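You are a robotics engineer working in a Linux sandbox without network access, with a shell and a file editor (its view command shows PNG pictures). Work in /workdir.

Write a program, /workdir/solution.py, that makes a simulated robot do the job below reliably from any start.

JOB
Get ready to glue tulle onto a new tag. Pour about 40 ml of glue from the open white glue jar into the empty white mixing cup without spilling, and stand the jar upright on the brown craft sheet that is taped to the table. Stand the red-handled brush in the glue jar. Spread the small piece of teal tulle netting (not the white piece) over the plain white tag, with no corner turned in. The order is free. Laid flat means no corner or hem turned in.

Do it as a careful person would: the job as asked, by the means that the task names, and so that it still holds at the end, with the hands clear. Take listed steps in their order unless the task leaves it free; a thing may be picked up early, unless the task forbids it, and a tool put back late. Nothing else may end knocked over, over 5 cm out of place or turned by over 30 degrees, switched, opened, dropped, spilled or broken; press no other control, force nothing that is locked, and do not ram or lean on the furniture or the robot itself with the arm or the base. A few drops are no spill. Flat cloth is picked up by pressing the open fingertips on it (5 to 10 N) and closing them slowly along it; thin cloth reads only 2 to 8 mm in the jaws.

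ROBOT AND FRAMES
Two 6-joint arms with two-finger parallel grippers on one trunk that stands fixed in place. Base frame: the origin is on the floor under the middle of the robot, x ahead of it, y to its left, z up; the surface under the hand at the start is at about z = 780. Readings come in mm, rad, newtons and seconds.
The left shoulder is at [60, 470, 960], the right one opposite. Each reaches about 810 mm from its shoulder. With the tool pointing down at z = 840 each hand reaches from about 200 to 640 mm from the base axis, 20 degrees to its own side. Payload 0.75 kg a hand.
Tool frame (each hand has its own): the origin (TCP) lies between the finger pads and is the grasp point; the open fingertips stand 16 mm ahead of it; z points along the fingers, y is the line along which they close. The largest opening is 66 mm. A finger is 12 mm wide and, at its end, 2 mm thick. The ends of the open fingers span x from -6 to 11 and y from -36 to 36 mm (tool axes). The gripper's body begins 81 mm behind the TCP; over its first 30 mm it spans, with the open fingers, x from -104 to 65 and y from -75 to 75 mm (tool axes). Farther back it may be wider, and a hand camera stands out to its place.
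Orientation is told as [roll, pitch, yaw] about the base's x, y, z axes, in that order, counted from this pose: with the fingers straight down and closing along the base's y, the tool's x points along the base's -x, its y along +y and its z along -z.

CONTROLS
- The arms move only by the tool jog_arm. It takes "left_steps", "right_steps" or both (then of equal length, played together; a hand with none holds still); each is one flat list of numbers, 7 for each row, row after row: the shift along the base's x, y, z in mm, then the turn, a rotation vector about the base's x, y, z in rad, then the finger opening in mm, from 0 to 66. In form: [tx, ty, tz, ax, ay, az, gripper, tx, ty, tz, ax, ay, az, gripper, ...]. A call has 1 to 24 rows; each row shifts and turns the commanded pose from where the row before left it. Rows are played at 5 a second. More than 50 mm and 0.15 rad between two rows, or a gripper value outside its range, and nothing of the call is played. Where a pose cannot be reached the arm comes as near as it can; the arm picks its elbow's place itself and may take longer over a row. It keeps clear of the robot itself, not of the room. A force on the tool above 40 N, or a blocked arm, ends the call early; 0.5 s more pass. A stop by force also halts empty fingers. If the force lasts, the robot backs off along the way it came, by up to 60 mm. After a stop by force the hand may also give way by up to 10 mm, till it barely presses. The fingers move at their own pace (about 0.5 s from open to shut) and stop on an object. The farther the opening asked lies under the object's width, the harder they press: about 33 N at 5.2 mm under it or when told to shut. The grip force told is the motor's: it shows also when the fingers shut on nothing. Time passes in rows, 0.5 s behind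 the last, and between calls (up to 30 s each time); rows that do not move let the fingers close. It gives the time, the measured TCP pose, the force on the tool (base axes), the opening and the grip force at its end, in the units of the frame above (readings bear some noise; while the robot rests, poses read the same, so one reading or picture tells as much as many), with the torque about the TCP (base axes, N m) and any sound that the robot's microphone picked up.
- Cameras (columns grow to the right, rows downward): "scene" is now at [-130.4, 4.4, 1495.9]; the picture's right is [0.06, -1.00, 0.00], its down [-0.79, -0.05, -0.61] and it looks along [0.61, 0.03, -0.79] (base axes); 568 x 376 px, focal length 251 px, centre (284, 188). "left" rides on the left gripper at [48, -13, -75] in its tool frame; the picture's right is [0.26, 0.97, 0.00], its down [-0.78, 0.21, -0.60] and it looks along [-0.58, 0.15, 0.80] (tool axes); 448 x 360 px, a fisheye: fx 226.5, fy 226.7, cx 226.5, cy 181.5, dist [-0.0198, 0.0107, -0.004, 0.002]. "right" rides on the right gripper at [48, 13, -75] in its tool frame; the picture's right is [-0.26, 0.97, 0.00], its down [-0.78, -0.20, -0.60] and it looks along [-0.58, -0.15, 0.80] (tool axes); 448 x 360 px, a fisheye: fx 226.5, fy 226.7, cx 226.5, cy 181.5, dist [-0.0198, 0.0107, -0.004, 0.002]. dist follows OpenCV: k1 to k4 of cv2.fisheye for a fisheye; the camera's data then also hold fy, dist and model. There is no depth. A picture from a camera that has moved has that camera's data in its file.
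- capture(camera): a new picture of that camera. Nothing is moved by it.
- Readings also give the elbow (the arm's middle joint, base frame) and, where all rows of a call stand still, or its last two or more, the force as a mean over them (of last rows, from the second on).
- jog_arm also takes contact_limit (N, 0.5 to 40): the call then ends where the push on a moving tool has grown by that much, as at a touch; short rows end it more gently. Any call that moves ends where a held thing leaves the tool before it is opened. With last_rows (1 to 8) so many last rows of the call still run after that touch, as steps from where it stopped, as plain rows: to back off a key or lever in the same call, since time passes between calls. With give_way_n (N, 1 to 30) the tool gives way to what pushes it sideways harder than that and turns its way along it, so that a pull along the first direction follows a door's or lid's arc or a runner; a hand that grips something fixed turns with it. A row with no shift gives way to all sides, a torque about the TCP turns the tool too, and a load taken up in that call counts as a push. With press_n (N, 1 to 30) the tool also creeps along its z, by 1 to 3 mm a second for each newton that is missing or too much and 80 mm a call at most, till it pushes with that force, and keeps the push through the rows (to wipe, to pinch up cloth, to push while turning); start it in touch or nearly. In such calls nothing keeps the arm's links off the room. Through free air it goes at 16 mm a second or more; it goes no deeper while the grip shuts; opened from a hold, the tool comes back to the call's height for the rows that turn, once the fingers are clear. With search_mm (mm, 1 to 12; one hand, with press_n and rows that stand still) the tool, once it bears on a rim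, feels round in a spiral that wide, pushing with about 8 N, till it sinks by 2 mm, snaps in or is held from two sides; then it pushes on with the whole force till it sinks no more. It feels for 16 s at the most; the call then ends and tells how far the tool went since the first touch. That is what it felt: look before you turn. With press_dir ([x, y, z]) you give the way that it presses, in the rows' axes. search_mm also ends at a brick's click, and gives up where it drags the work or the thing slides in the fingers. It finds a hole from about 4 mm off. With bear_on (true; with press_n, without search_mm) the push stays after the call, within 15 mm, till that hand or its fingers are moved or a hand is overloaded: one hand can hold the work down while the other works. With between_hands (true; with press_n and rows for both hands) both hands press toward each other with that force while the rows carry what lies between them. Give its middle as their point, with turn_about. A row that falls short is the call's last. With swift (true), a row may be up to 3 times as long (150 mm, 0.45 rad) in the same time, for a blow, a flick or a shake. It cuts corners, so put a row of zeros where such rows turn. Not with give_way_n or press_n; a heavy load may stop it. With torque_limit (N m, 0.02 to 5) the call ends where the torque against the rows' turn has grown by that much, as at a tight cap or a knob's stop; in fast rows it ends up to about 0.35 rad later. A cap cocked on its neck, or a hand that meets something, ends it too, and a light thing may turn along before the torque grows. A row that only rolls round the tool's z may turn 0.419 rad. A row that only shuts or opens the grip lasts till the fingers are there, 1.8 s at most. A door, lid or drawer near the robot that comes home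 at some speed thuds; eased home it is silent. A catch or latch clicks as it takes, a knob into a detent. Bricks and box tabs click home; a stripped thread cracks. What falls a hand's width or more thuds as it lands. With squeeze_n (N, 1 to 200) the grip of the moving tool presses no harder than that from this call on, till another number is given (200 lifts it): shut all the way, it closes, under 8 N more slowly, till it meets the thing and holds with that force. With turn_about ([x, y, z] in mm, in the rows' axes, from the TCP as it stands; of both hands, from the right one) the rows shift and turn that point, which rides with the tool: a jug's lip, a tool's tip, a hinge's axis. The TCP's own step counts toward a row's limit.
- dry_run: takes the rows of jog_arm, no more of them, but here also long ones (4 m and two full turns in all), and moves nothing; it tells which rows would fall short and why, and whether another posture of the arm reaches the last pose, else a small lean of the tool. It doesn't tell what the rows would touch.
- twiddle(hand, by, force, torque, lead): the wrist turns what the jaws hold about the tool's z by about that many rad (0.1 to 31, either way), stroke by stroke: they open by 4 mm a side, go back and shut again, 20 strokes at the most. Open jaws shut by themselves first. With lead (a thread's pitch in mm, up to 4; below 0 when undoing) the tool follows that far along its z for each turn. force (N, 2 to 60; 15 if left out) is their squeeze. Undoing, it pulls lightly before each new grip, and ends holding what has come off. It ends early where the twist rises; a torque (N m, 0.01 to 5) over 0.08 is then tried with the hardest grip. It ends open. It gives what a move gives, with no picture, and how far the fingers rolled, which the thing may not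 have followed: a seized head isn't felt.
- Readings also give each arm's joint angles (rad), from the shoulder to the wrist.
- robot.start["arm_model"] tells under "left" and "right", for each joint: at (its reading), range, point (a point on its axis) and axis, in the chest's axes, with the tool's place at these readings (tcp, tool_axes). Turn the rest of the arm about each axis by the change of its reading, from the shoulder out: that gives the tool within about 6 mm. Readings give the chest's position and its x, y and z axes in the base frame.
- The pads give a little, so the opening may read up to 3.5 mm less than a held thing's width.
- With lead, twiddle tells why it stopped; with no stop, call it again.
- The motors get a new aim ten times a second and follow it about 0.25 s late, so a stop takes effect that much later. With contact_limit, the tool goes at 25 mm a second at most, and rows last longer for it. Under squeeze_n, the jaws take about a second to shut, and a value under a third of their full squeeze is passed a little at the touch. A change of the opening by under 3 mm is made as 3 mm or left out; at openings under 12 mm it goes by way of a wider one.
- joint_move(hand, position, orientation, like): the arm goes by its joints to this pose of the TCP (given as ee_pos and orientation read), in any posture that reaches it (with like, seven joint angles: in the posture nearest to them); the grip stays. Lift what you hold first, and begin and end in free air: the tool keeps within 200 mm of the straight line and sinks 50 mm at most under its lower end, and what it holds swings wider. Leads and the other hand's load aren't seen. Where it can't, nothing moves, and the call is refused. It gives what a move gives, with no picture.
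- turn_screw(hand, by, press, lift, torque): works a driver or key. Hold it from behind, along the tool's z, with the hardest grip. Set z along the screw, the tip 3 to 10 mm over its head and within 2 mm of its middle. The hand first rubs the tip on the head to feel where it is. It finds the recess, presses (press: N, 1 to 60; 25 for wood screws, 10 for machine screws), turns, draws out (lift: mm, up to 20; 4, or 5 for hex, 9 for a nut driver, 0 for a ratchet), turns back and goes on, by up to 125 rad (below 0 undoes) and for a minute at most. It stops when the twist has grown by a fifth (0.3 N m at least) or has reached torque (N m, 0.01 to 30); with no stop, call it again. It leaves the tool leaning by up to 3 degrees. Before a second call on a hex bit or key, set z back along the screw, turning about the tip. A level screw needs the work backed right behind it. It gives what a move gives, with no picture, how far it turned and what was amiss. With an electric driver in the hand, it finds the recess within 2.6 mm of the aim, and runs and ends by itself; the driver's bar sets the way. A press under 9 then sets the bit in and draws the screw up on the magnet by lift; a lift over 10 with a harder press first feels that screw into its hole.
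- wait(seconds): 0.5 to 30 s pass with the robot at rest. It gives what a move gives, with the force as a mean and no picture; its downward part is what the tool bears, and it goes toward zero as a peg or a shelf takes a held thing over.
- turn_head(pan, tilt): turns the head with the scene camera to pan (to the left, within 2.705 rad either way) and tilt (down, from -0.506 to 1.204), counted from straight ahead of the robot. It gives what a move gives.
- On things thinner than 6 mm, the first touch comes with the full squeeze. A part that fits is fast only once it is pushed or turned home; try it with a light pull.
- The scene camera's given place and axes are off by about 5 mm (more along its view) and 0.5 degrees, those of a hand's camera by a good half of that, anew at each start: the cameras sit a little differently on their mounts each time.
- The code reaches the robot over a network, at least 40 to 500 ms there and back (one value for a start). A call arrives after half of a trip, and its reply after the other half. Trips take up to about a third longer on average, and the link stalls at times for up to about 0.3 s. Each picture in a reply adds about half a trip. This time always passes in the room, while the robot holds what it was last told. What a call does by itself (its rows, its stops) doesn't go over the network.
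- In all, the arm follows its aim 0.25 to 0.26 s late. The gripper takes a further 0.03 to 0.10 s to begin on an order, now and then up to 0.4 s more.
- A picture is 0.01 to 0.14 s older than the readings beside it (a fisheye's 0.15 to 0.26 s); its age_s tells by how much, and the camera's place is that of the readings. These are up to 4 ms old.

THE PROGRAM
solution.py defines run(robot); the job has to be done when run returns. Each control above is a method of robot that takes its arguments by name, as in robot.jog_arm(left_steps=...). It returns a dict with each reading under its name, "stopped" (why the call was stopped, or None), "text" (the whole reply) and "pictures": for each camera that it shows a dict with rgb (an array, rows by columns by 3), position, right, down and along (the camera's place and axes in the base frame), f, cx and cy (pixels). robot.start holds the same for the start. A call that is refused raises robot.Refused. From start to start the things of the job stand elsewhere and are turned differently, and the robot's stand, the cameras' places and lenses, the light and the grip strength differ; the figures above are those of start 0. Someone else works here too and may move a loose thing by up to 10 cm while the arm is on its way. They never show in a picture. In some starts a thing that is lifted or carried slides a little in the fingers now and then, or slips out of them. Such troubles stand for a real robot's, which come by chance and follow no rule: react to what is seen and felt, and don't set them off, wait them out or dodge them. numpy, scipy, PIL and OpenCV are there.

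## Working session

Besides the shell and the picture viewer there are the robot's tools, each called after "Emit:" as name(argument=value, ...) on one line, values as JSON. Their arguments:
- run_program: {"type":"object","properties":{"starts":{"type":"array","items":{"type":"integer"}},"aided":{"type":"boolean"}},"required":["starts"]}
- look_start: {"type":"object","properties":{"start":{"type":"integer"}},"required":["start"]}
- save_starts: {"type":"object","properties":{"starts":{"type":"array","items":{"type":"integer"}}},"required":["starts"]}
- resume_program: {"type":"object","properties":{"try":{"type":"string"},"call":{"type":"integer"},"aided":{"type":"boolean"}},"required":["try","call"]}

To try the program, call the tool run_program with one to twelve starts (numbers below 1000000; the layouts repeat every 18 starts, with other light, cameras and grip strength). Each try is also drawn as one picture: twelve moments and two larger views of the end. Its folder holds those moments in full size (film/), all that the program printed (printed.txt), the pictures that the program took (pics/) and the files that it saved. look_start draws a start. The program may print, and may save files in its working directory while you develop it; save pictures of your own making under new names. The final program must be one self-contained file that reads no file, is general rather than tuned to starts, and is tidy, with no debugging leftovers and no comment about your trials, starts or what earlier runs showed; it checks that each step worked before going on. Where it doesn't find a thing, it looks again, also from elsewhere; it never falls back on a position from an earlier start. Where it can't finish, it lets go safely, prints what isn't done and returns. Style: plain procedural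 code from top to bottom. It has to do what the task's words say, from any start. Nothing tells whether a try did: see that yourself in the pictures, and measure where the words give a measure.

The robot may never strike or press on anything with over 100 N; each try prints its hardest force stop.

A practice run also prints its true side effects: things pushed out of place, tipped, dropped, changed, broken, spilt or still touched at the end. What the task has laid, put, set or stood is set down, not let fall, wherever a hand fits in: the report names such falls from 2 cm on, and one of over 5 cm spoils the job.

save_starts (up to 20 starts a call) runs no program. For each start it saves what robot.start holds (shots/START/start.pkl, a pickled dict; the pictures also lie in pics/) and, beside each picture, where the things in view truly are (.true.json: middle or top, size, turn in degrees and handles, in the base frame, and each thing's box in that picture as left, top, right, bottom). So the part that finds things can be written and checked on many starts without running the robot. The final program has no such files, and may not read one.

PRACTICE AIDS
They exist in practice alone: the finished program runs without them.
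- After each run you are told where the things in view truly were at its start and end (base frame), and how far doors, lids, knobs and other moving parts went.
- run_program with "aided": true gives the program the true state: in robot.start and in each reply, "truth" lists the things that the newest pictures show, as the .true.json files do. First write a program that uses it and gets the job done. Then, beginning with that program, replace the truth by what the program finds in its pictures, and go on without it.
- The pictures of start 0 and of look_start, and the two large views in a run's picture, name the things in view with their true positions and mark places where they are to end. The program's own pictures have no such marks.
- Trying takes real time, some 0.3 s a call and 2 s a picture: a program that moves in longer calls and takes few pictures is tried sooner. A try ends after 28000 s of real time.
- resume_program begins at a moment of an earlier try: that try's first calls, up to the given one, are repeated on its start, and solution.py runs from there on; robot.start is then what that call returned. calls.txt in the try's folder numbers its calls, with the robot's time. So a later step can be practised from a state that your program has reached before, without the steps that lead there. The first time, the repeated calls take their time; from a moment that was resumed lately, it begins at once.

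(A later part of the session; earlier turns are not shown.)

View /workdir/view/sheet0.png

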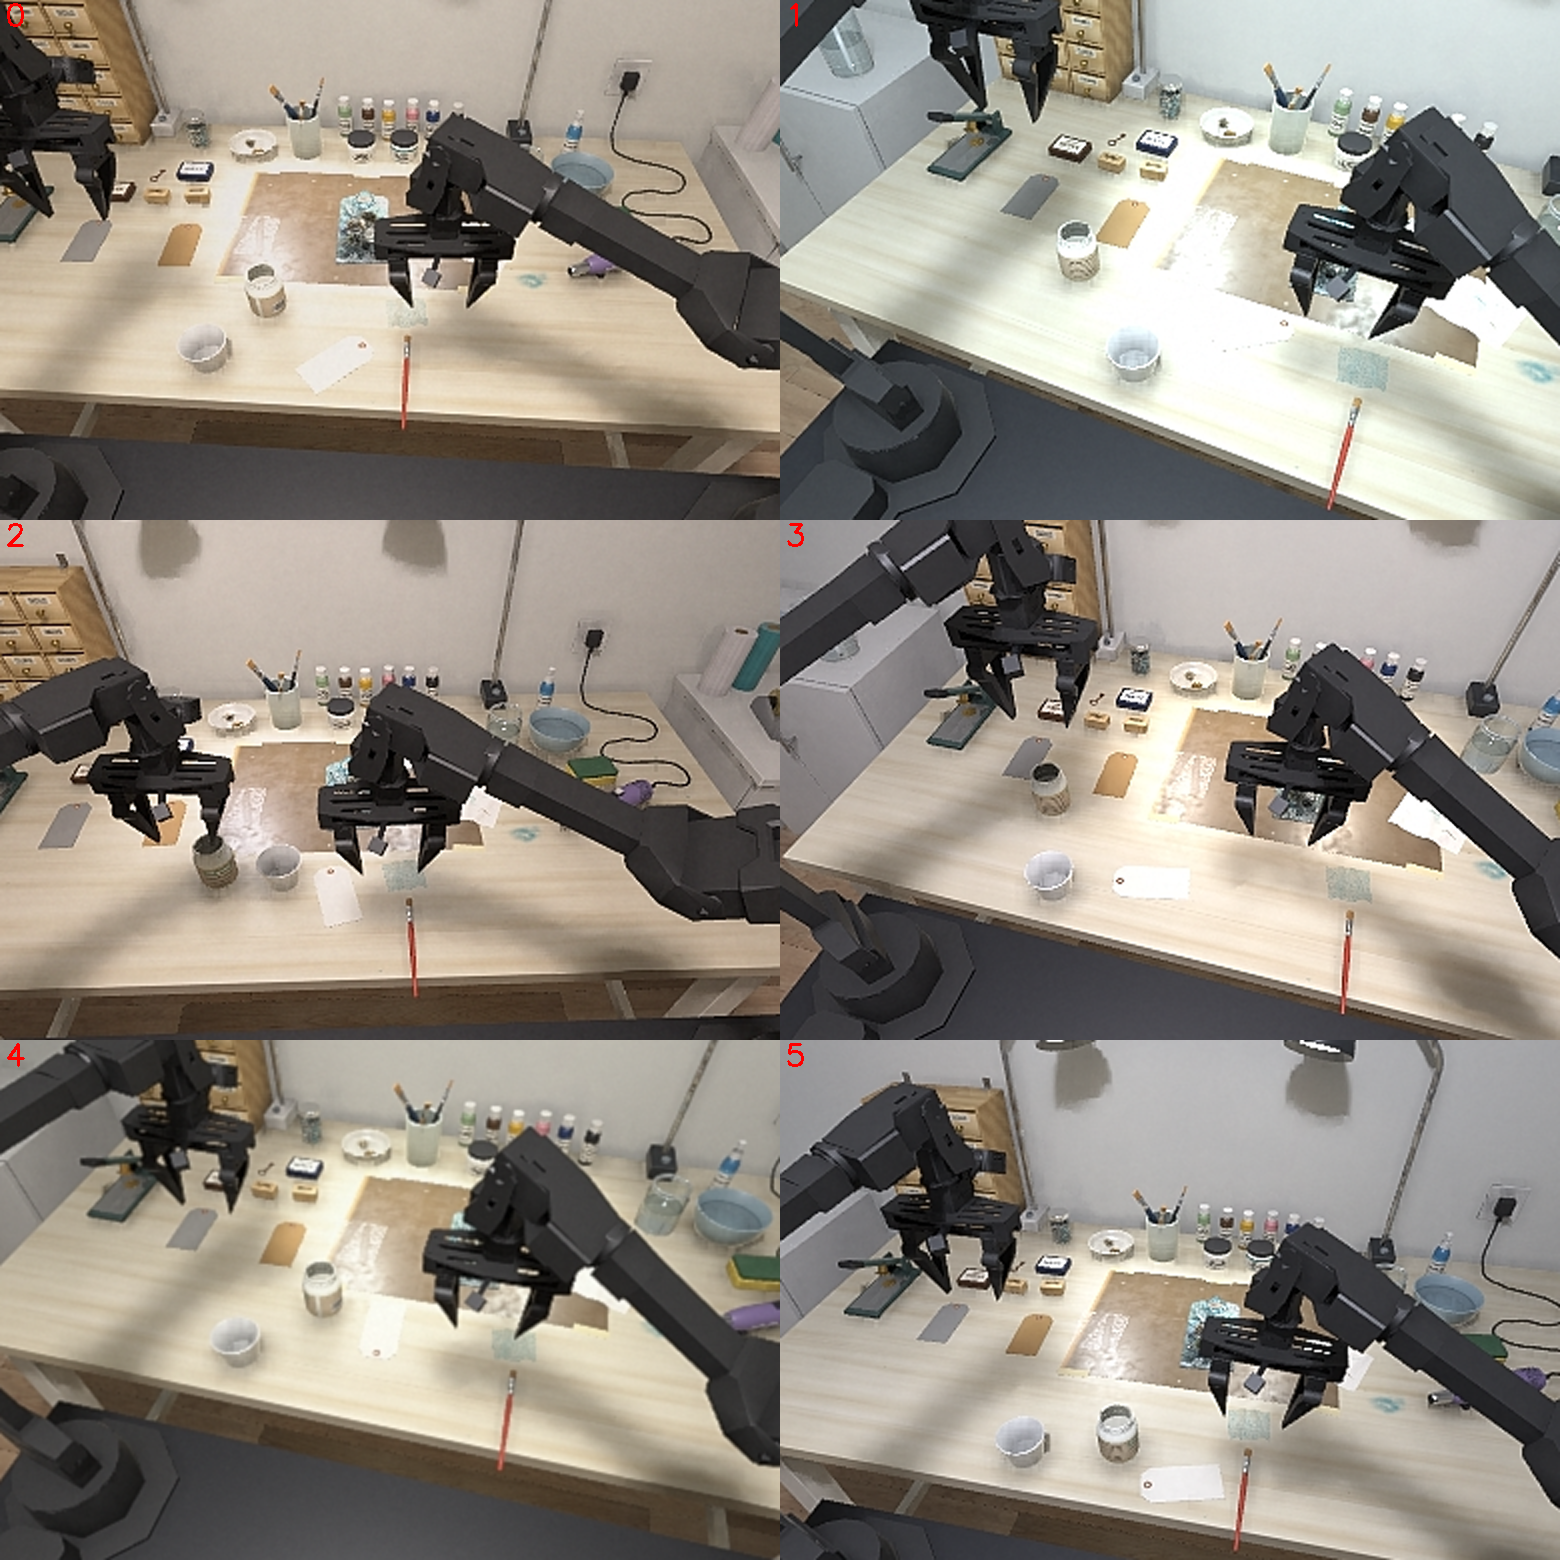

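View /workdir/view/sheet1.png

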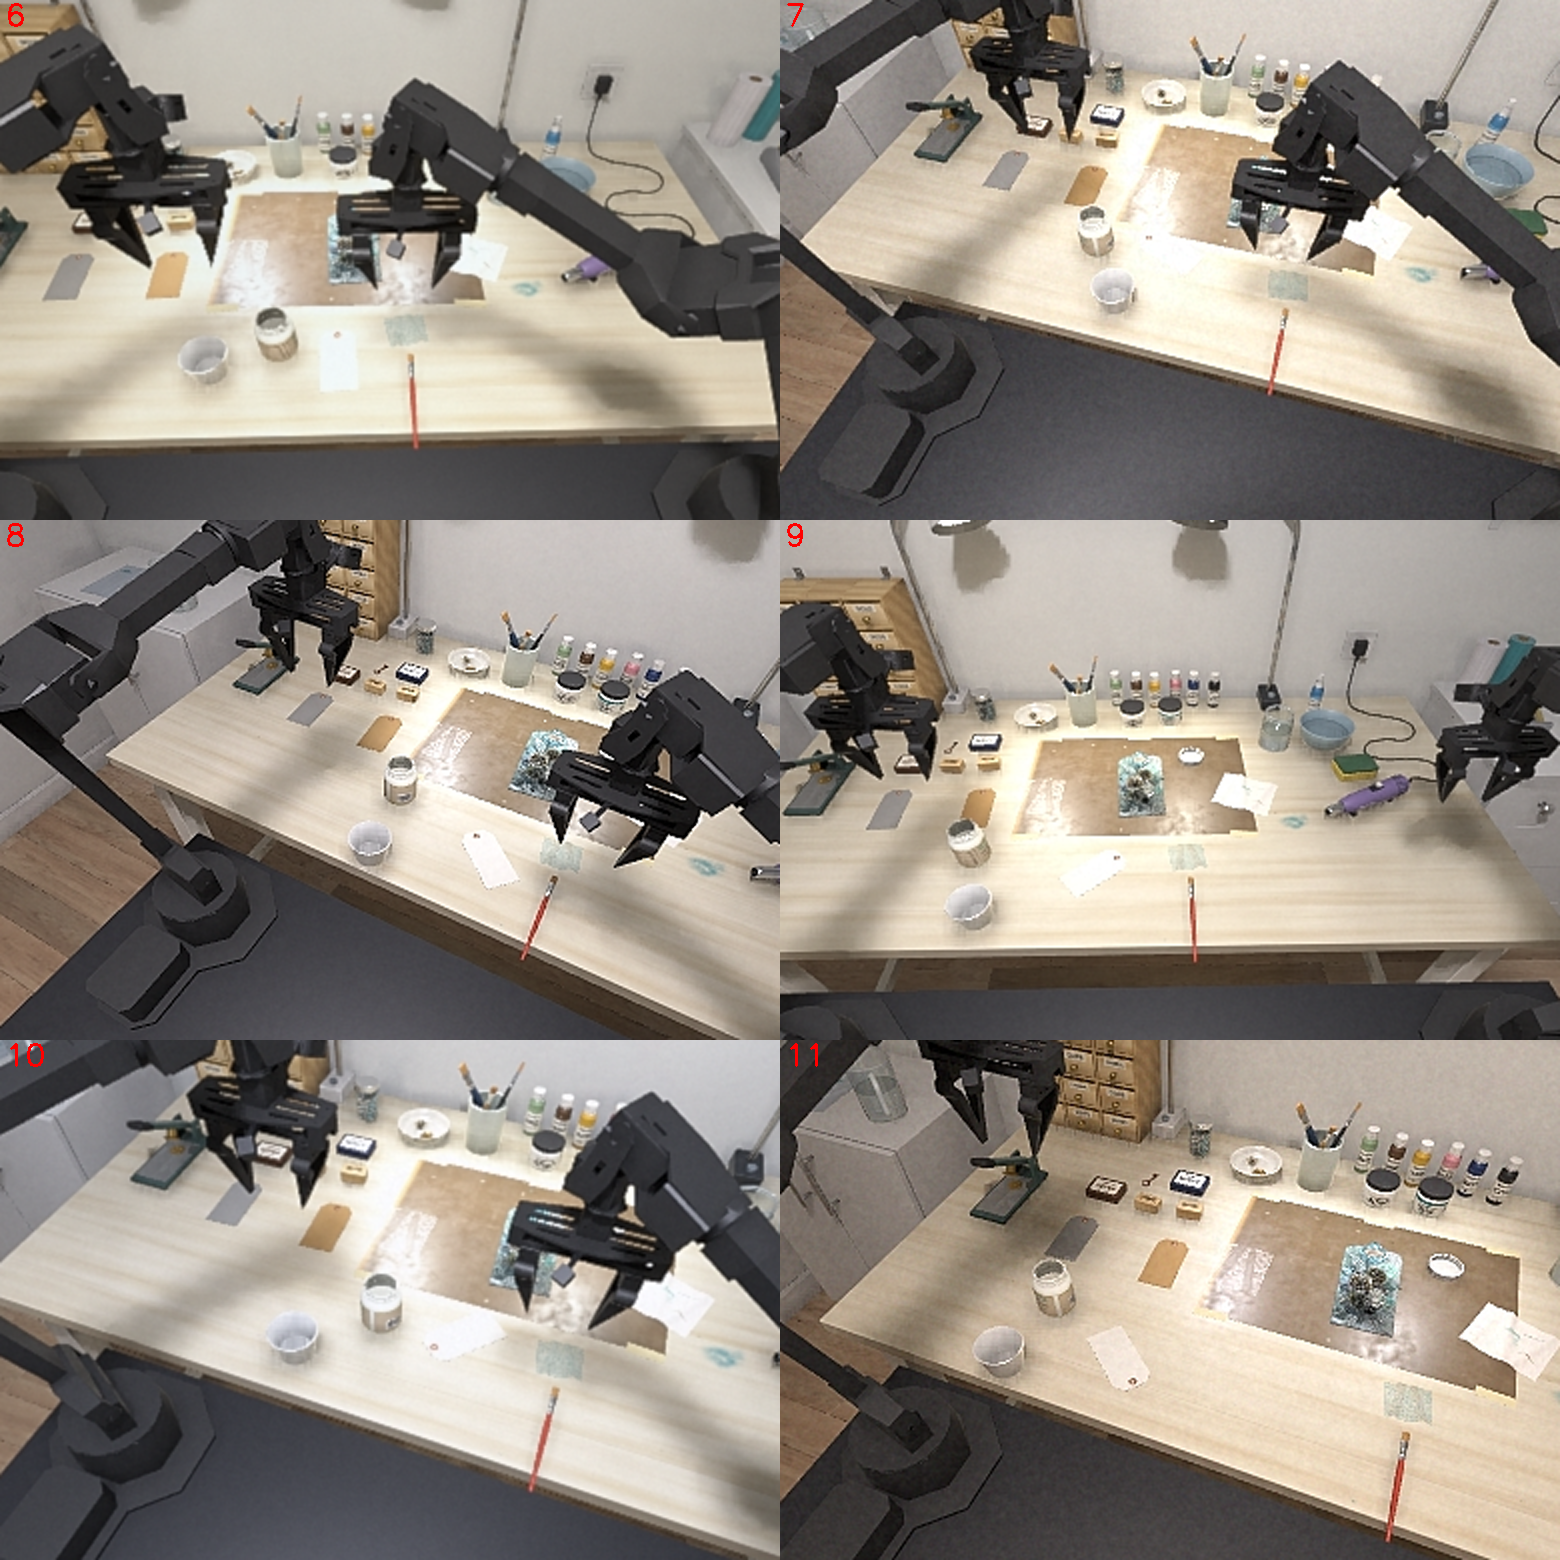

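View /workdir/view/sheet2.png

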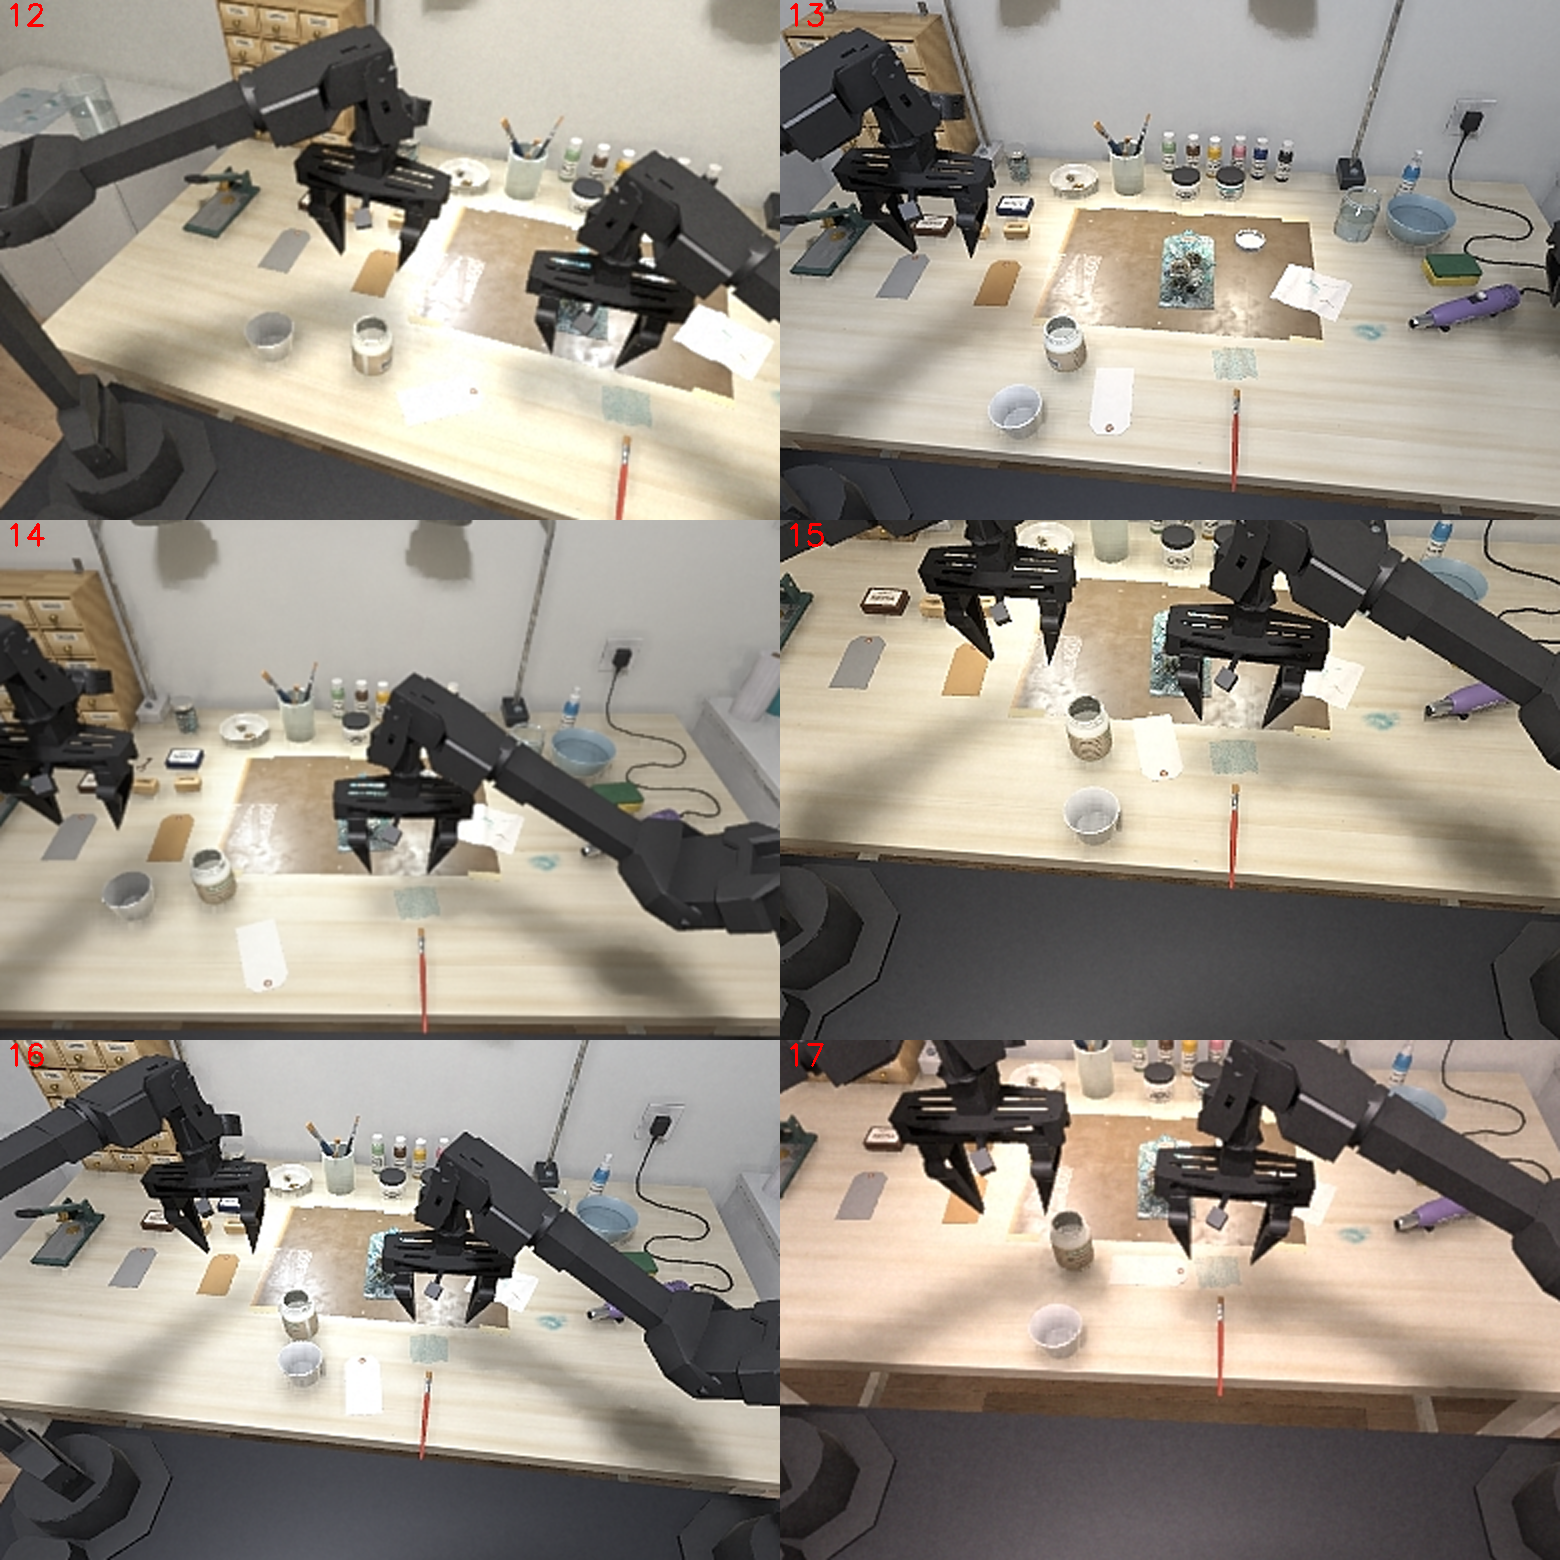

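```bash
cd /workdir; cat > tools/base.py <<'E'
import numpy as np, cv2, pickle, time
from scipy.spatial.transform import Rotation as Rot
R0 = np.diag([-1.0, 1.0, -1.0])
def pose(r, h):
    return np.array(r[h + '_ee_pos'], float), Rot.from_euler('xyz', r[h + '_orientation']).as_matrix() @ R0
def rv(v): return Rot.from_rotvec(v).as_matrix()
def log(R): return Rot.from_matrix(R).as_rotvec()
def tool(az, lean, roll=0):
    return rv([0, 0, np.radians(az)]) @ rv([0, -np.radians(lean), 0]) @ R0 @ rv([0, 0, np.radians(roll)])
class Dev:
    def __init__(s, robot):
        s.robot = robot; s.r = robot.start; s.cmd = {h: pose(s.r, h) for h in ('left', 'right')}; s.g = {'left': 66, 'right': 66}; s.log = []
    def rec(s, tag, r):
        s.r = r; s.log.append((tag, r)); return r
    def go(s, h, p, R=None, g=None, step=35, turn=0.12, hold=1, **kw):
        p0, Rc = s.cmd[h]
        p = np.array(p, float); R = Rc if R is None else R
        if g is not None: s.g[h] = g
        w = log(R @ Rc.T); d = p - p0
        n = max(1, int(np.ceil(max(np.linalg.norm(d) / step, np.linalg.norm(w) / turn))))
        rows = [list(d / n) + list(w / n) + [s.g[h]]] * n + [[0] * 6 + [s.g[h]]] * hold
        for i in range(0, len(rows), 24):
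            r = s.rec('go', s.robot.jog_arm(**{h + '_steps': [float(x) for row in rows[i:i + 24] for x in row]}, **kw))
            if r['stopped']: print('STOP', r['stopped']); break
        s.cmd[h] = (p, R)
        pm, Rm = pose(r, h)
        print(h, 't', r['t'], 'cmd', p.round(1), 'err', (pm - p).round(1), np.degrees(log(Rm @ R.T)).round(1), 'F', r[h + '_contact_force'], 'w', r[h + '_gripper_width'], list(r.get('pictures', {})))
        return r
    def cap(s, c, tag='cap'):
        return s.rec(tag, s.robot.capture(camera=c))
    def save(s):
        pickle.dump(s.log, open('log.pkl', 'wb'))
def thing(r, name):
    for t in r['truth']:
        if t['name'] == name and 'centre' in t: return t
E
cat > tools/e1.py <<'E'
def run(robot):
    print(type(robot.start['truth']), robot.start['truth'])
    D = Dev(robot)
    jar = np.array(thing(robot.start, 'glue jar')['centre']); cup = np.array(thing(robot.start, 'mixing cup')['centre'])
    r = D.go('right', [330, -330, 1050], tool(0, 0))
    print(r['text']); print(r.keys())
    r = D.cap('scene'); print(r['text']); print(r.keys())
    az = np.degrees(np.arctan2(jar[1] - 470, jar[0] - 60))
    r = D.go('left', [jar[0], jar[1], 960], tool(az, 0)); D.cap('left')
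    r = D.go('left', [jar[0], jar[1], 900], tool(az, 0)); D.cap('left')
    u = np.array([np.cos(np.radians(az)), np.sin(np.radians(az)), 0])
    r = D.go('left', np.r_[jar[:2], 900] - 40 * u, tool(az, 0)); D.cap('left')
    r = D.go('left', np.r_[jar[:2], 860] - 80 * u, tool(az, 30)); D.cap('left')
    r = D.go('left', np.r_[jar[:2], 900] + 30 * u, tool(az, -15)); D.cap('left')
    r = D.go('left', [cup[0], cup[1], 920], tool(az, 0)); D.cap('left')
    r = D.go('left', [cup[0], cup[1], 870], tool(az, 0)); D.cap('left')
    r = D.go('left', np.r_[cup[:2], 850] - 50 * u, tool(az, 10)); r = D.cap('left')
    print(r['truth'])
    D.go('left', [300, 450, 1050], tool(0, 0))
    D.go('right', [460, -30, 880], tool(45, 15)); D.cap('right')
    D.go('right', [330, -30, 880], tool(45, 0)); D.cap('right')
    D.save()
E
cat tools/base.py tools/e1.py > solution.py
```

```text
(no output)
```

Emit:
run_program(starts=[0], aided=true)

```text
start 0: the program ran to its end; ended at 28 s after 23 calls; force stops 0; side effects: none; picture: runs/002_start0/film.png
truly, at the start (base frame, mm): glue jar middle [492.0, 261.0, 822.0], turned 80.0 degrees; mixing cup middle [362.0, 340.0, 805.0], turned 40.0 degrees; craft sheet top [740.0, 120.0, 780.0], turned -90.0 degrees; glue brush middle [338.0, -5.0, 785.0], turned -90.0 degrees; tulle piece middle [490.0, -1.0, 783.0], its own corners [[450.0, 30.0, 780.0], [461.0, -42.0, 781.0], [530.0, -34.0, 781.0], [518.0, 41.0, 782.0]], 99% lying open; white chipboard tag top [370.0, 116.0, 781.0], turned -138.0 degrees; white chipboard tag middle [370.0, 116.0, 781.0], turned -138.0 degrees
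truly, at the end (base frame, mm): glue jar middle [492.0, 261.0, 822.0], turned 80.0 degrees; mixing cup middle [362.0, 340.0, 805.0], turned 40.0 degrees; craft sheet top [740.0, 120.0, 780.0], turned -90.0 degrees; glue brush middle [338.0, -5.0, 785.0], turned -90.0 degrees; tulle piece middle [490.0, -1.0, 783.0], its own corners [[450.0, 30.0, 780.0], [461.0, -42.0, 781.0], [530.0, -34.0, 781.0], [518.0, 41.0, 782.0]], 99% lying open; white chipboard tag top [370.0, 116.0, 781.0], turned -138.0 degrees; white chipboard tag middle [370.0, 116.0, 781.0], turned -138.0 degrees; paper towel middle [689.0, -149.0, 782.0], its own corners [[661.0, -66.0, 782.0], [611.0, -188.0, 781.0], [717.0, -232.0, 780.0], [768.0, -110.0, 781.0]], 100% lying open; decorated tag middle [736.0, 99.0, 792.0], turned -87.0 degrees; brown chipboard tag middle [650.0, 480.0, 781.0], turned -87.0 degrees
.9 []
left t 11.1 cmd [420.  295.8 860. ] err [-3.7  1.8 -6.7] [ 0.3  1.2 -0.2] F [12.8, -7.3, -4.6] w 65.9 []
left t 13.8 cmd [519.  247.9 900. ] err [-2.8  3.  -3.5] [-0.1  0.2  0.2] F [-26.5, 13.8, -3.3] w 65.9 []
left t 16.2 cmd [362. 340. 920.] err [-2.4  0.1 -4.5] [ 0.2  1.3 -0.2] F [14.1, -7.2, 0.3] w 65.9 []
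left t 17.9 cmd [362. 340. 870.] err [-2.   0.7  5.6] [-0.5 -0.3 -0.2] F [2.6, -1.6, 7.4] w 65.9 []
left t 19.6 cmd [317.  361.8 850. ] err [-4.4  0.4 -2. ] [ 0.1  0.8 -0. ] F [11.4, -6.3, -4.2] w 65.9 []
[{'name': 'glue jar', 'centre': [492.0, 261.0, 822.0], 'size': [68.0, 67.0, 85.0], 'yaw': 80.0, 'tilt': 0, 'foot_top_z': [780.0, 865.0]}, {'name': 'mixing cup', 'centre': [362.0, 340.0, 805.0], 'size': [80.0, 78.0, 51.0], 'yaw': 40.0, 'tilt': 0, 'foot_top_z': [780.0, 831.0]}, {'name': 'craft sheet', 'top': [740.0, 120.0, 780.0], 'size': [520.0, 340.0], 'yaw': -90.0}, {'name': 'glue brush', 'centre': [338.0, -5.0, 785.0], 'size': [11.0, 10.0, 185.0], 'yaw': -90.0, 'tilt': 91, 'foot_top_z': [776.0, 793.0]}, {'name': 'tulle piece', 'centre': [490.0, -1.0, 783.0], 'corners': [[530.0, -34.0, 781.0], [518.0, 41.0, 782.0], [450.0, 30.0, 780.0], [461.0, -42.0, 781.0]], 'top_z': 789.0, 'own_corners': [[450.0, 30.0, 780.0], [461.0, -42.0, 781.0], [530.0, -34.0, 781.0], [518.0, 41.0, 782.0]], 'lies_open': 0.99}, {'name': 'white chipboard tag', 'top': [370.0, 116.0, 781.0], 'size': [60.0, 110.0], 'yaw': -138.0}, {'name': 'white chipboard tag', 'centre': [370.0, 116.0, 781.0], 'size': [66.0, 132.0, 2.0], 'yaw': -138.0, 'tilt': 0, 'foot_top_z': [780.0, 781.0]}, {'name': 'brown chipboard tag', 'centre': [650.0, 480.0, 781.0], 'size': [66.0, 132.0, 2.0], 'yaw': -87.0, 'tilt': 0, 'foot_top_z': [780.0, 781.0]}, {'name': 'tulle piece', 'centre': [688.0, 341.0, 783.0], 'corners': [[750.0, 288.0, 781.0], [747.0, 395.0, 782.0], [625.0, 386.0, 781.0], [628.0, 288.0, 781.0]], 'top_z': 792.0, 'own_corners': [[625.0, 386.0, 781.0], [628.0, 288.0, 781.0], [750.0, 288.0, 781.0], [747.0, 395.0, 782.0]], 'lies_open': 0.92}, {'name': 'heat tool', 'centre': [647.0, -429.0, 805.0], 'size': [248.0, 47.0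, 50.0], 'yaw': -65.0, 'tilt': 0, 'foot_top_z': [780.0, 830.0]}]
left t 22.2 cmd [ 300.  450. 1050.] err [-2.4 -0.8 -5.4] [-0.2  1.2 -0.2] F [-0.3, -0.6, -8.9] w 65.9 []
right t 25.4 cmd [460. -30. 880.] err [-2.4 -7.3 -0.1] [ 0.2  1.2 -0.1] F [-14.7, -17.6, -0.8] w 65.9 []
right t 27.4 cmd [330. -30. 880.] err [  1.1  -4.2 -13.7] [-0.6  1.5 -0. ] F [12.7, 17.8, -3.7] w 65.9 []
```

```bash
cd /workdir; ls runs/002_start0 runs/002_start0/pics; cat runs/002_start0/calls.txt | cut -c1-150 | head -8; sed -n 2,50p runs/002_start0/printed.txt | cut -c1-330
cat > tools/mont.py <<'E'
import sys, cv2, numpy as np, os
# usage: mont.py out cols scale files...
out, cols, sc = sys.argv[1], int(sys.argv[2]), float(sys.argv[3])
ims=[]
for f in sys.argv[4:]:
    im=cv2.imread(f); im=cv2.resize(im,None,fx=sc,fy=sc,interpolation=cv2.INTER_CUBIC if sc>=1 else cv2.INTER_AREA)
    cv2.putText(im,os.path.basename(f)[:-4],(3,14),0,0.5,(0,0,255),1); ims.append(im)
h=max(i.shape[0] for i in ims); w=max(i.shape[1] for i in ims)
ims=[cv2.copyMakeBorder(i,0,h-i.shape[0],0,w-i.shape[1],0) for i in ims]
while len(ims)%cols: ims.append(np.zeros_like(ims[0]))
cv2.imwrite(out,np.vstack([np.hstack(ims[i:i+cols]) for i in range(0,len(ims),cols)]))
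E
python3 tools/mont.py view/a.png 3 1.1 $(ls runs/002_start0/pics/*.png | grep -v 000_)
```

```text
runs/002_start0:
calls.txt
film
film.png
log.pkl
pics
printed.txt
solution.py

runs/002_start0/pics:
000_left.json
000_left.png
000_right.json
000_right.png
000_scene.json
000_scene.png
002_scene.json
002_scene.png
004_left.json
004_left.png
006_left.json
006_left.png
009_left.json
009_left.png
011_left.json
011_left.png
013_left.json
013_left.png
016_left.json
016_left.png
018_left.json
018_left.png
021_left.json
021_left.png
025_right.json
025_right.png
027_right.json
027_right.png
1 2.6 s jog_arm
2 2.9 s capture
3 5.5 s jog_arm
4 5.7 s capture
5 7.2 s jog_arm
6 7.4 s capture
7 8.8 s jog_arm
8 9.1 s capture
right t 2.6 cmd [ 330. -330. 1050.] err [ 2.3 -1.   3.7] [ 0.4  0.8 -0.1] F [11.7, 7.9, 6.1] w 65.9 []
t: 2.6
left_ee_pos: [335.7, 396.3, 1127.3]
left_orientation: [0.0, 0.009, -0.002]
left_contact_force: [4.4, -1.3, 5.5]
left_torque: [0.15, 0.32, 0.02]
left_gripper_width: 65.9
left_grip_force: 0.0
left_joint angles: [0.26, -0.218, 0.0, 1.583, 0.002, 1.785, 0.258]
left_elbow: [54.1, 472.0, 1266.1]
right_ee_pos: [332.3, -331.0, 1053.7]
right_orientation: [0.007, 0.014, -0.002]
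right_contact_force: [11.7, 7.9, 6.1]
right_torque: [-0.13, 0.16, -0.03]
right_gripper_width: 65.9
right_grip_force: 0.1
right_joint angles: [0.464, -0.169, 0.0, 1.782, 0.012, 1.539, 0.464]
right_elbow: [66.9, -466.0, 1266.2]
right joints allow a turn about the tool's z of: [2.443, -3.491]
chest position: [-0.0, -0.1, 959.9]
chest axes: [[1.0, 0.0, 0.0], [0.0, 1.0, 0.0], [0.0, 0.0, 1.0]]
head pan, tilt: [0.058, 0.918]
dict_keys(['stopped', 'text', 't', 'left_ee_pos', 'left_orientation', 'left_contact_force', 'left_torque', 'left_gripper_width', 'left_grip_force', 'left_joint angles', 'left_elbow', 'right_ee_pos', 'right_orientation', 'right_contact_force', 'right_torque', 'right_gripper_width', 'right_grip_force', 'right_joint angles', 'right
taken
dict_keys(['stopped', 'text', 'taken', 'truth', 'pictures'])
left t 5.5 cmd [492. 261. 960.] err [-2.2  3.5 -0.9] [0.1 0.7 0.4] F [-18.3, 8.4, -3.9] w 65.9 []
left t 7.2 cmd [492. 261. 900.] err [0.1 1.8 3.4] [-0.2 -0.   0.3] F [3.8, -2.3, 6.0] w 65.9 []
left t 8.8 cmd [456.  278.4 900. ] err [ -2.7   2.3 -12.6] [0.6 1.7 0.3] F [17.0, -8.7, -2.0] w 65.9 []
left t 11.1 cmd [420.  295.8 860. ] err [-3.7  1.8 -6.7] [ 0.3  1.2 -0.2] F [12.8, -7.3, -4.6] w 65.9 []
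left t 13.8 cmd [519.  247.9 900. ] err [-2.8  3.  -3.5] [-0.1  0.2  0.2] F [-26.5, 13.8, -3.3] w 65.9 []
left t 16.2 cmd [362. 340. 920.] err [-2.4  0.1 -4.5] [ 0.2  1.3 -0.2] F [14.1, -7.2, 0.3] w 65.9 []
left t 17.9 cmd [362. 340. 870.] err [-2.   0.7  5.6] [-0.5 -0.3 -0.2] F [2.6, -1.6, 7.4] w 65.9 []
left t 19.6 cmd [317.  361.8 850. ] err [-4.4  0.4 -2. ] [ 0.1  0.8 -0. ] F [11.4, -6.3, -4.2] w 65.9 []
[{'name': 'glue jar', 'centre': [492.0, 261.0, 822.0], 'size': [68.0, 67.0, 85.0], 'yaw': 80.0, 'tilt': 0, 'foot_top_z': [780.0, 865.0]}, {'name': 'mixing cup', 'centre': [362.0, 340.0, 805.0], 'size': [80.0, 78.0, 51.0], 'yaw': 40.0, 'tilt': 0, 'foot_top_z': [780.0, 831.0]}, {'name': 'craft sheet', 'top': [740.0, 120.0, 780.0],
left t 22.2 cmd [ 300.  450. 1050.] err [-2.4 -0.8 -5.4] [-0.2  1.2 -0.2] F [-0.3, -0.6, -8.9] w 65.9 []
right t 25.4 cmd [460. -30. 880.] err [-2.4 -7.3 -0.1] [ 0.2  1.2 -0.1] F [-14.7, -17.6, -0.8] w 65.9 []
right t 27.4 cmd [330. -30. 880.] err [  1.1  -4.2 -13.7] [-0.6  1.5 -0. ] F [12.7, 17.8, -3.7] w 65.9 []
```

View /workdir/view/a.png

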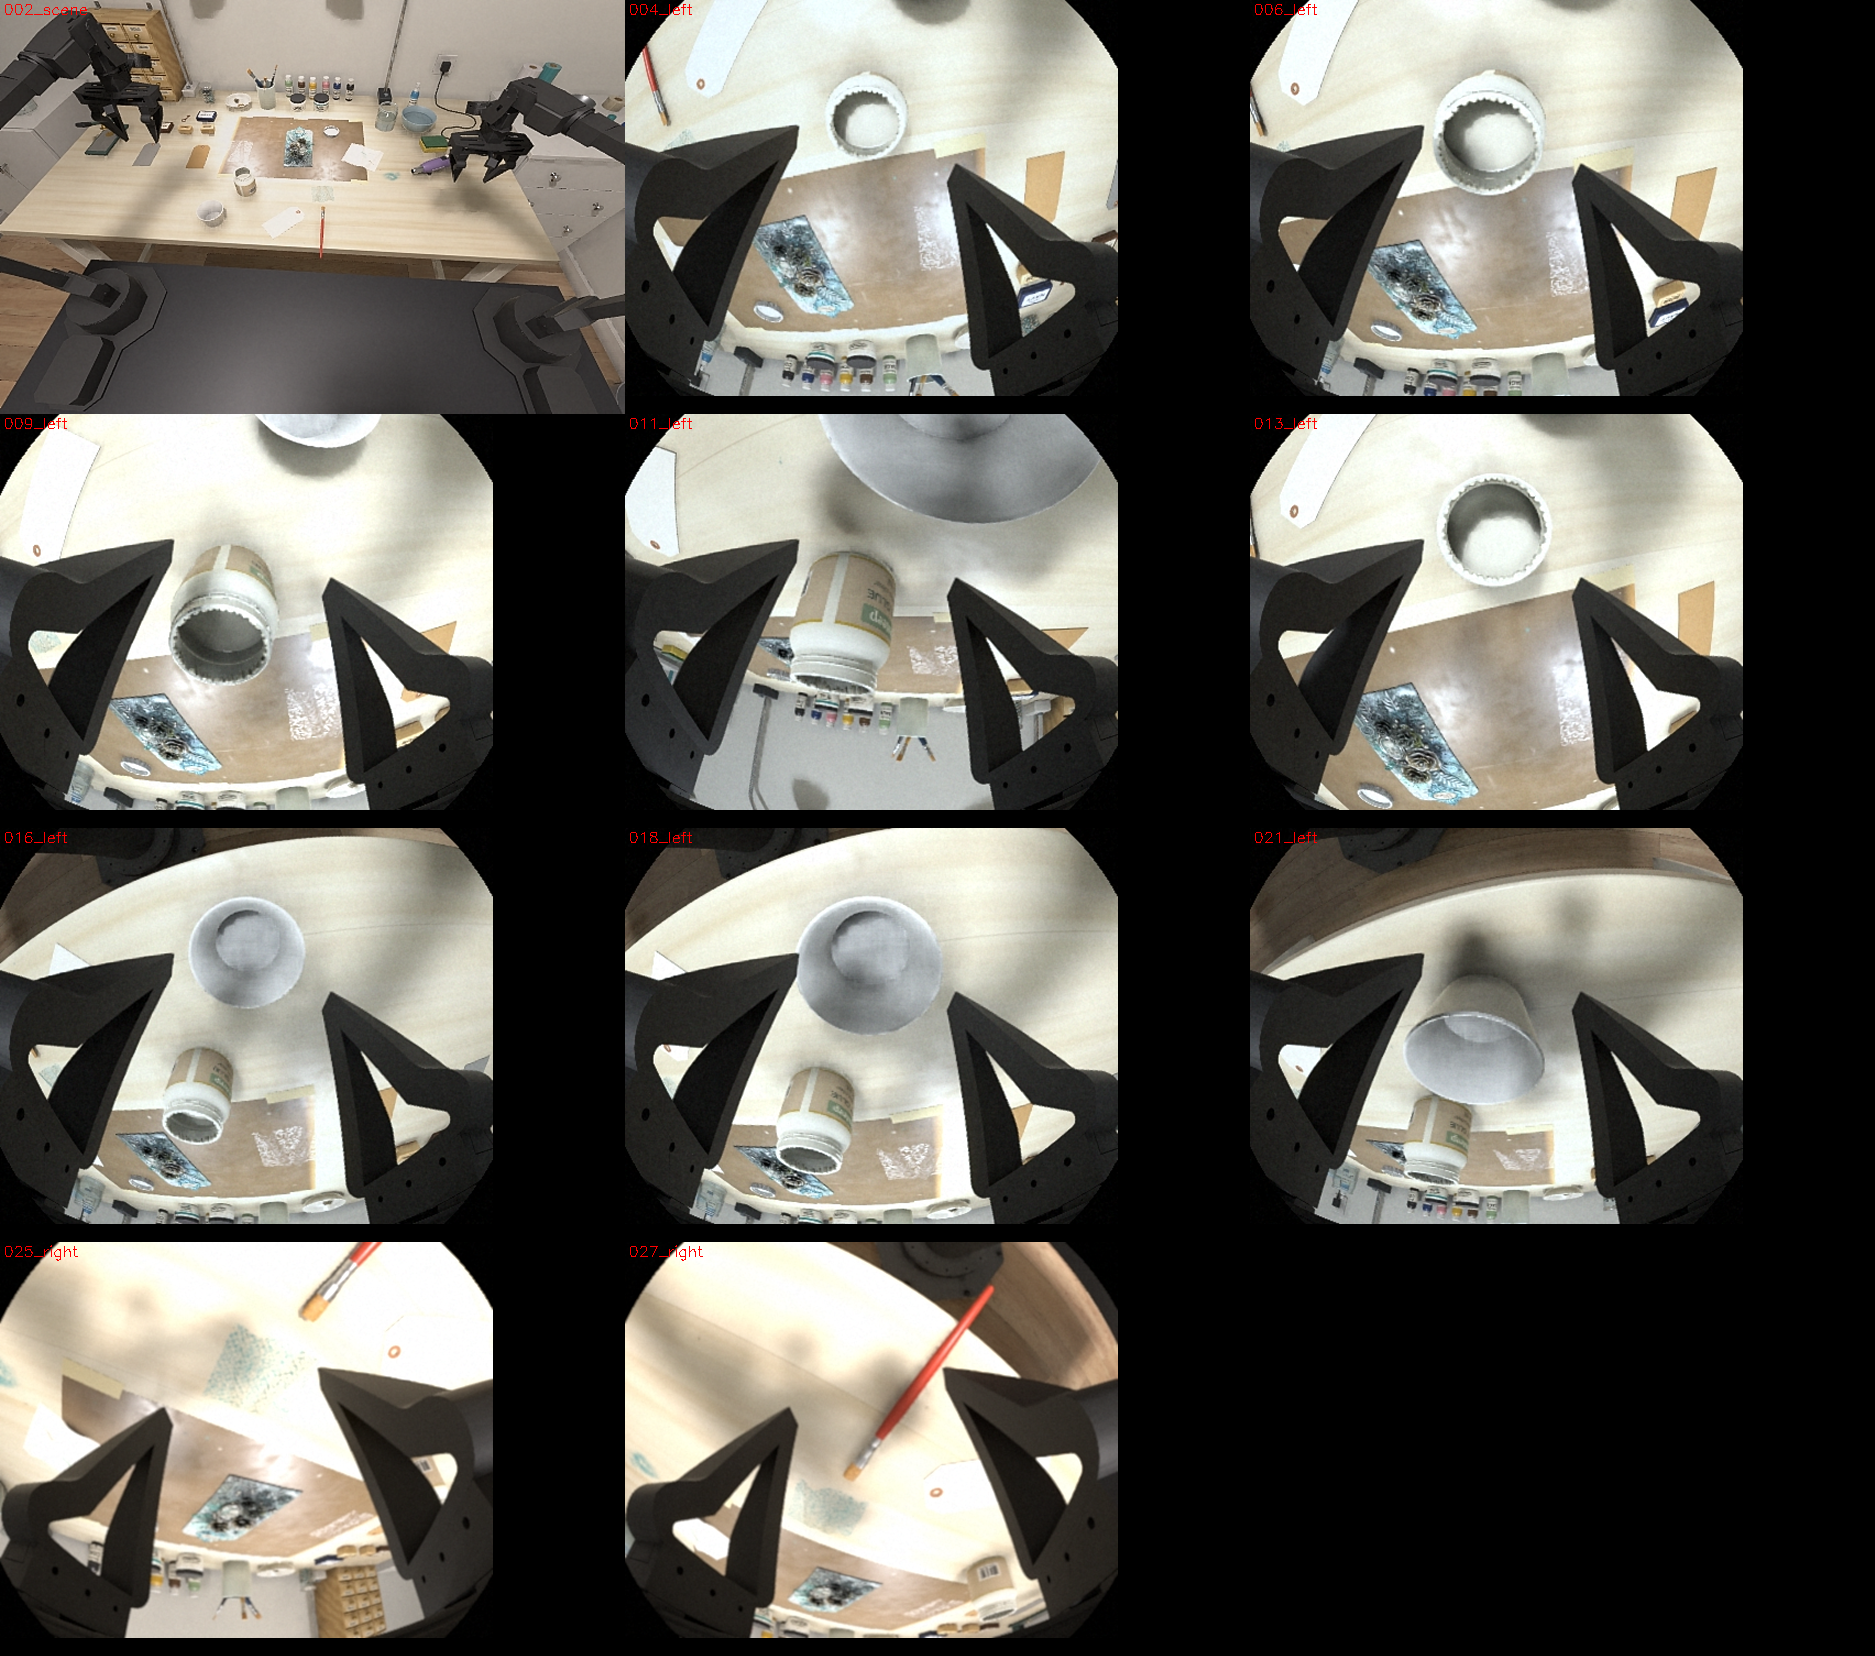

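```bash
cd /workdir; cat > tools/geo.py <<'E'
import numpy as np, cv2, pickle, json
from scipy.spatial.transform import Rotation as Rot
def project(c, P):
    P=np.atleast_2d(np.asarray(P,float)); d=P-c['position']
    x,y,z=d@c['right'],d@c['down'],d@c['along']
    if 'dist' in c:
        r=np.hypot(x,y)+1e-12; t=np.arctan2(r,z); k=c['dist']
        s=t*(1+k[0]*t**2+k[1]*t**4+k[2]*t**6+k[3]*t**8)/r
        return np.c_[c['cx']+c['f']*x*s,c['cy']+c['fy']*y*s]
    return np.c_[c['cx']+c['f']*x/z,c['cy']+c['f']*y/z]
def rays(c, uv):
    uv=np.atleast_2d(np.asarray(uv,float))
    x=(uv[:,0]-c['cx'])/c['f']; y=(uv[:,1]-c['cy'])/c.get('fy',c['f'])
    if 'dist' in c:
        td=np.hypot(x,y)+1e-12; t=td.copy(); k=c['dist']
        for _ in range(8): t=td/(1+k[0]*t**2+k[1]*t**4+k[2]*t**6+k[3]*t**8)
        v=np.c_[x/td*np.sin(t),y/td*np.sin(t),np.cos(t)]
    else:
        v=np.c_[x,y,np.ones_like(x)]; v/=np.linalg.norm(v,axis=1)[:,None]
    return v@np.array([c['right'],c['down'],c['along']])
def circ(c,r,z,n=72):
    a=np.linspace(0,2*np.pi,n,endpoint=False); return np.c_[c[0]+r*np.cos(a),c[1]+r*np.sin(a),np.full(n,z)]
def pics(run):
    L=pickle.load(open(f'{run}/log.pkl','rb')); out=[]; last=None
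    for tag,r in L:
        if 't' in r: last=r
        for n,p in r.get('pictures',{}).items(): out.append((n,p,last,r,tag))
    return out
def pinview(c, centre, size, n=600, up=(0,0,1)):
    "virtual pinhole picture looking at a point; size = mm across at the point"
    d=np.asarray(centre,float)-c['position']; D=np.linalg.norm(d); d/=D
    r=np.cross(d,up); r/=np.linalg.norm(r); dn=np.cross(d,r)
    g=(np.arange(n)-(n-1)/2)*size/n; U,V=np.meshgrid(g,g)
    P=centre+U[...,None]*r+V[...,None]*dn
    uv=project(c,P.reshape(-1,3)).reshape(n,n,2).astype(np.float32)
    return cv2.remap(c['rgb'],uv[...,0],uv[...,1],cv2.INTER_CUBIC), dict(position=c['position'],right=r,down=dn,along=d,f=D*n/size,cx=(n-1)/2,cy=(n-1)/2)
E
python3 - <<'E'
import sys; sys.path.insert(0,'/workdir/tools')
from geo import *
P=pics('/workdir/runs/002_start0')
ims=[]
for i,cen in ((2,[492,261,850]),(3,[492,261,840]),(4,[492,261,830]),(5,[492,261,850]),(7,[362,340,820]),(8,[362,340,810])):
    c=P[i][1]
    im,v=pinview(c,np.array(cen,float),130,520)
    im=im[:,:,::-1].copy()
    cs=[(34,780),(34,845),(27,865)] if i<7 else [(40,831),(27,780)]
    for r,z in cs:
        for u in project(v,circ(cen,r,z,36)): cv2.circle(im,(int(u[0]),int(u[1])),1,(0,0,255),-1)
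    ims.append(im)
cv2.imwrite('/workdir/view/a.png',np.vstack([np.hstack(ims[:3]),np.hstack(ims[3:])]))
E
```

```text
(no output)
```

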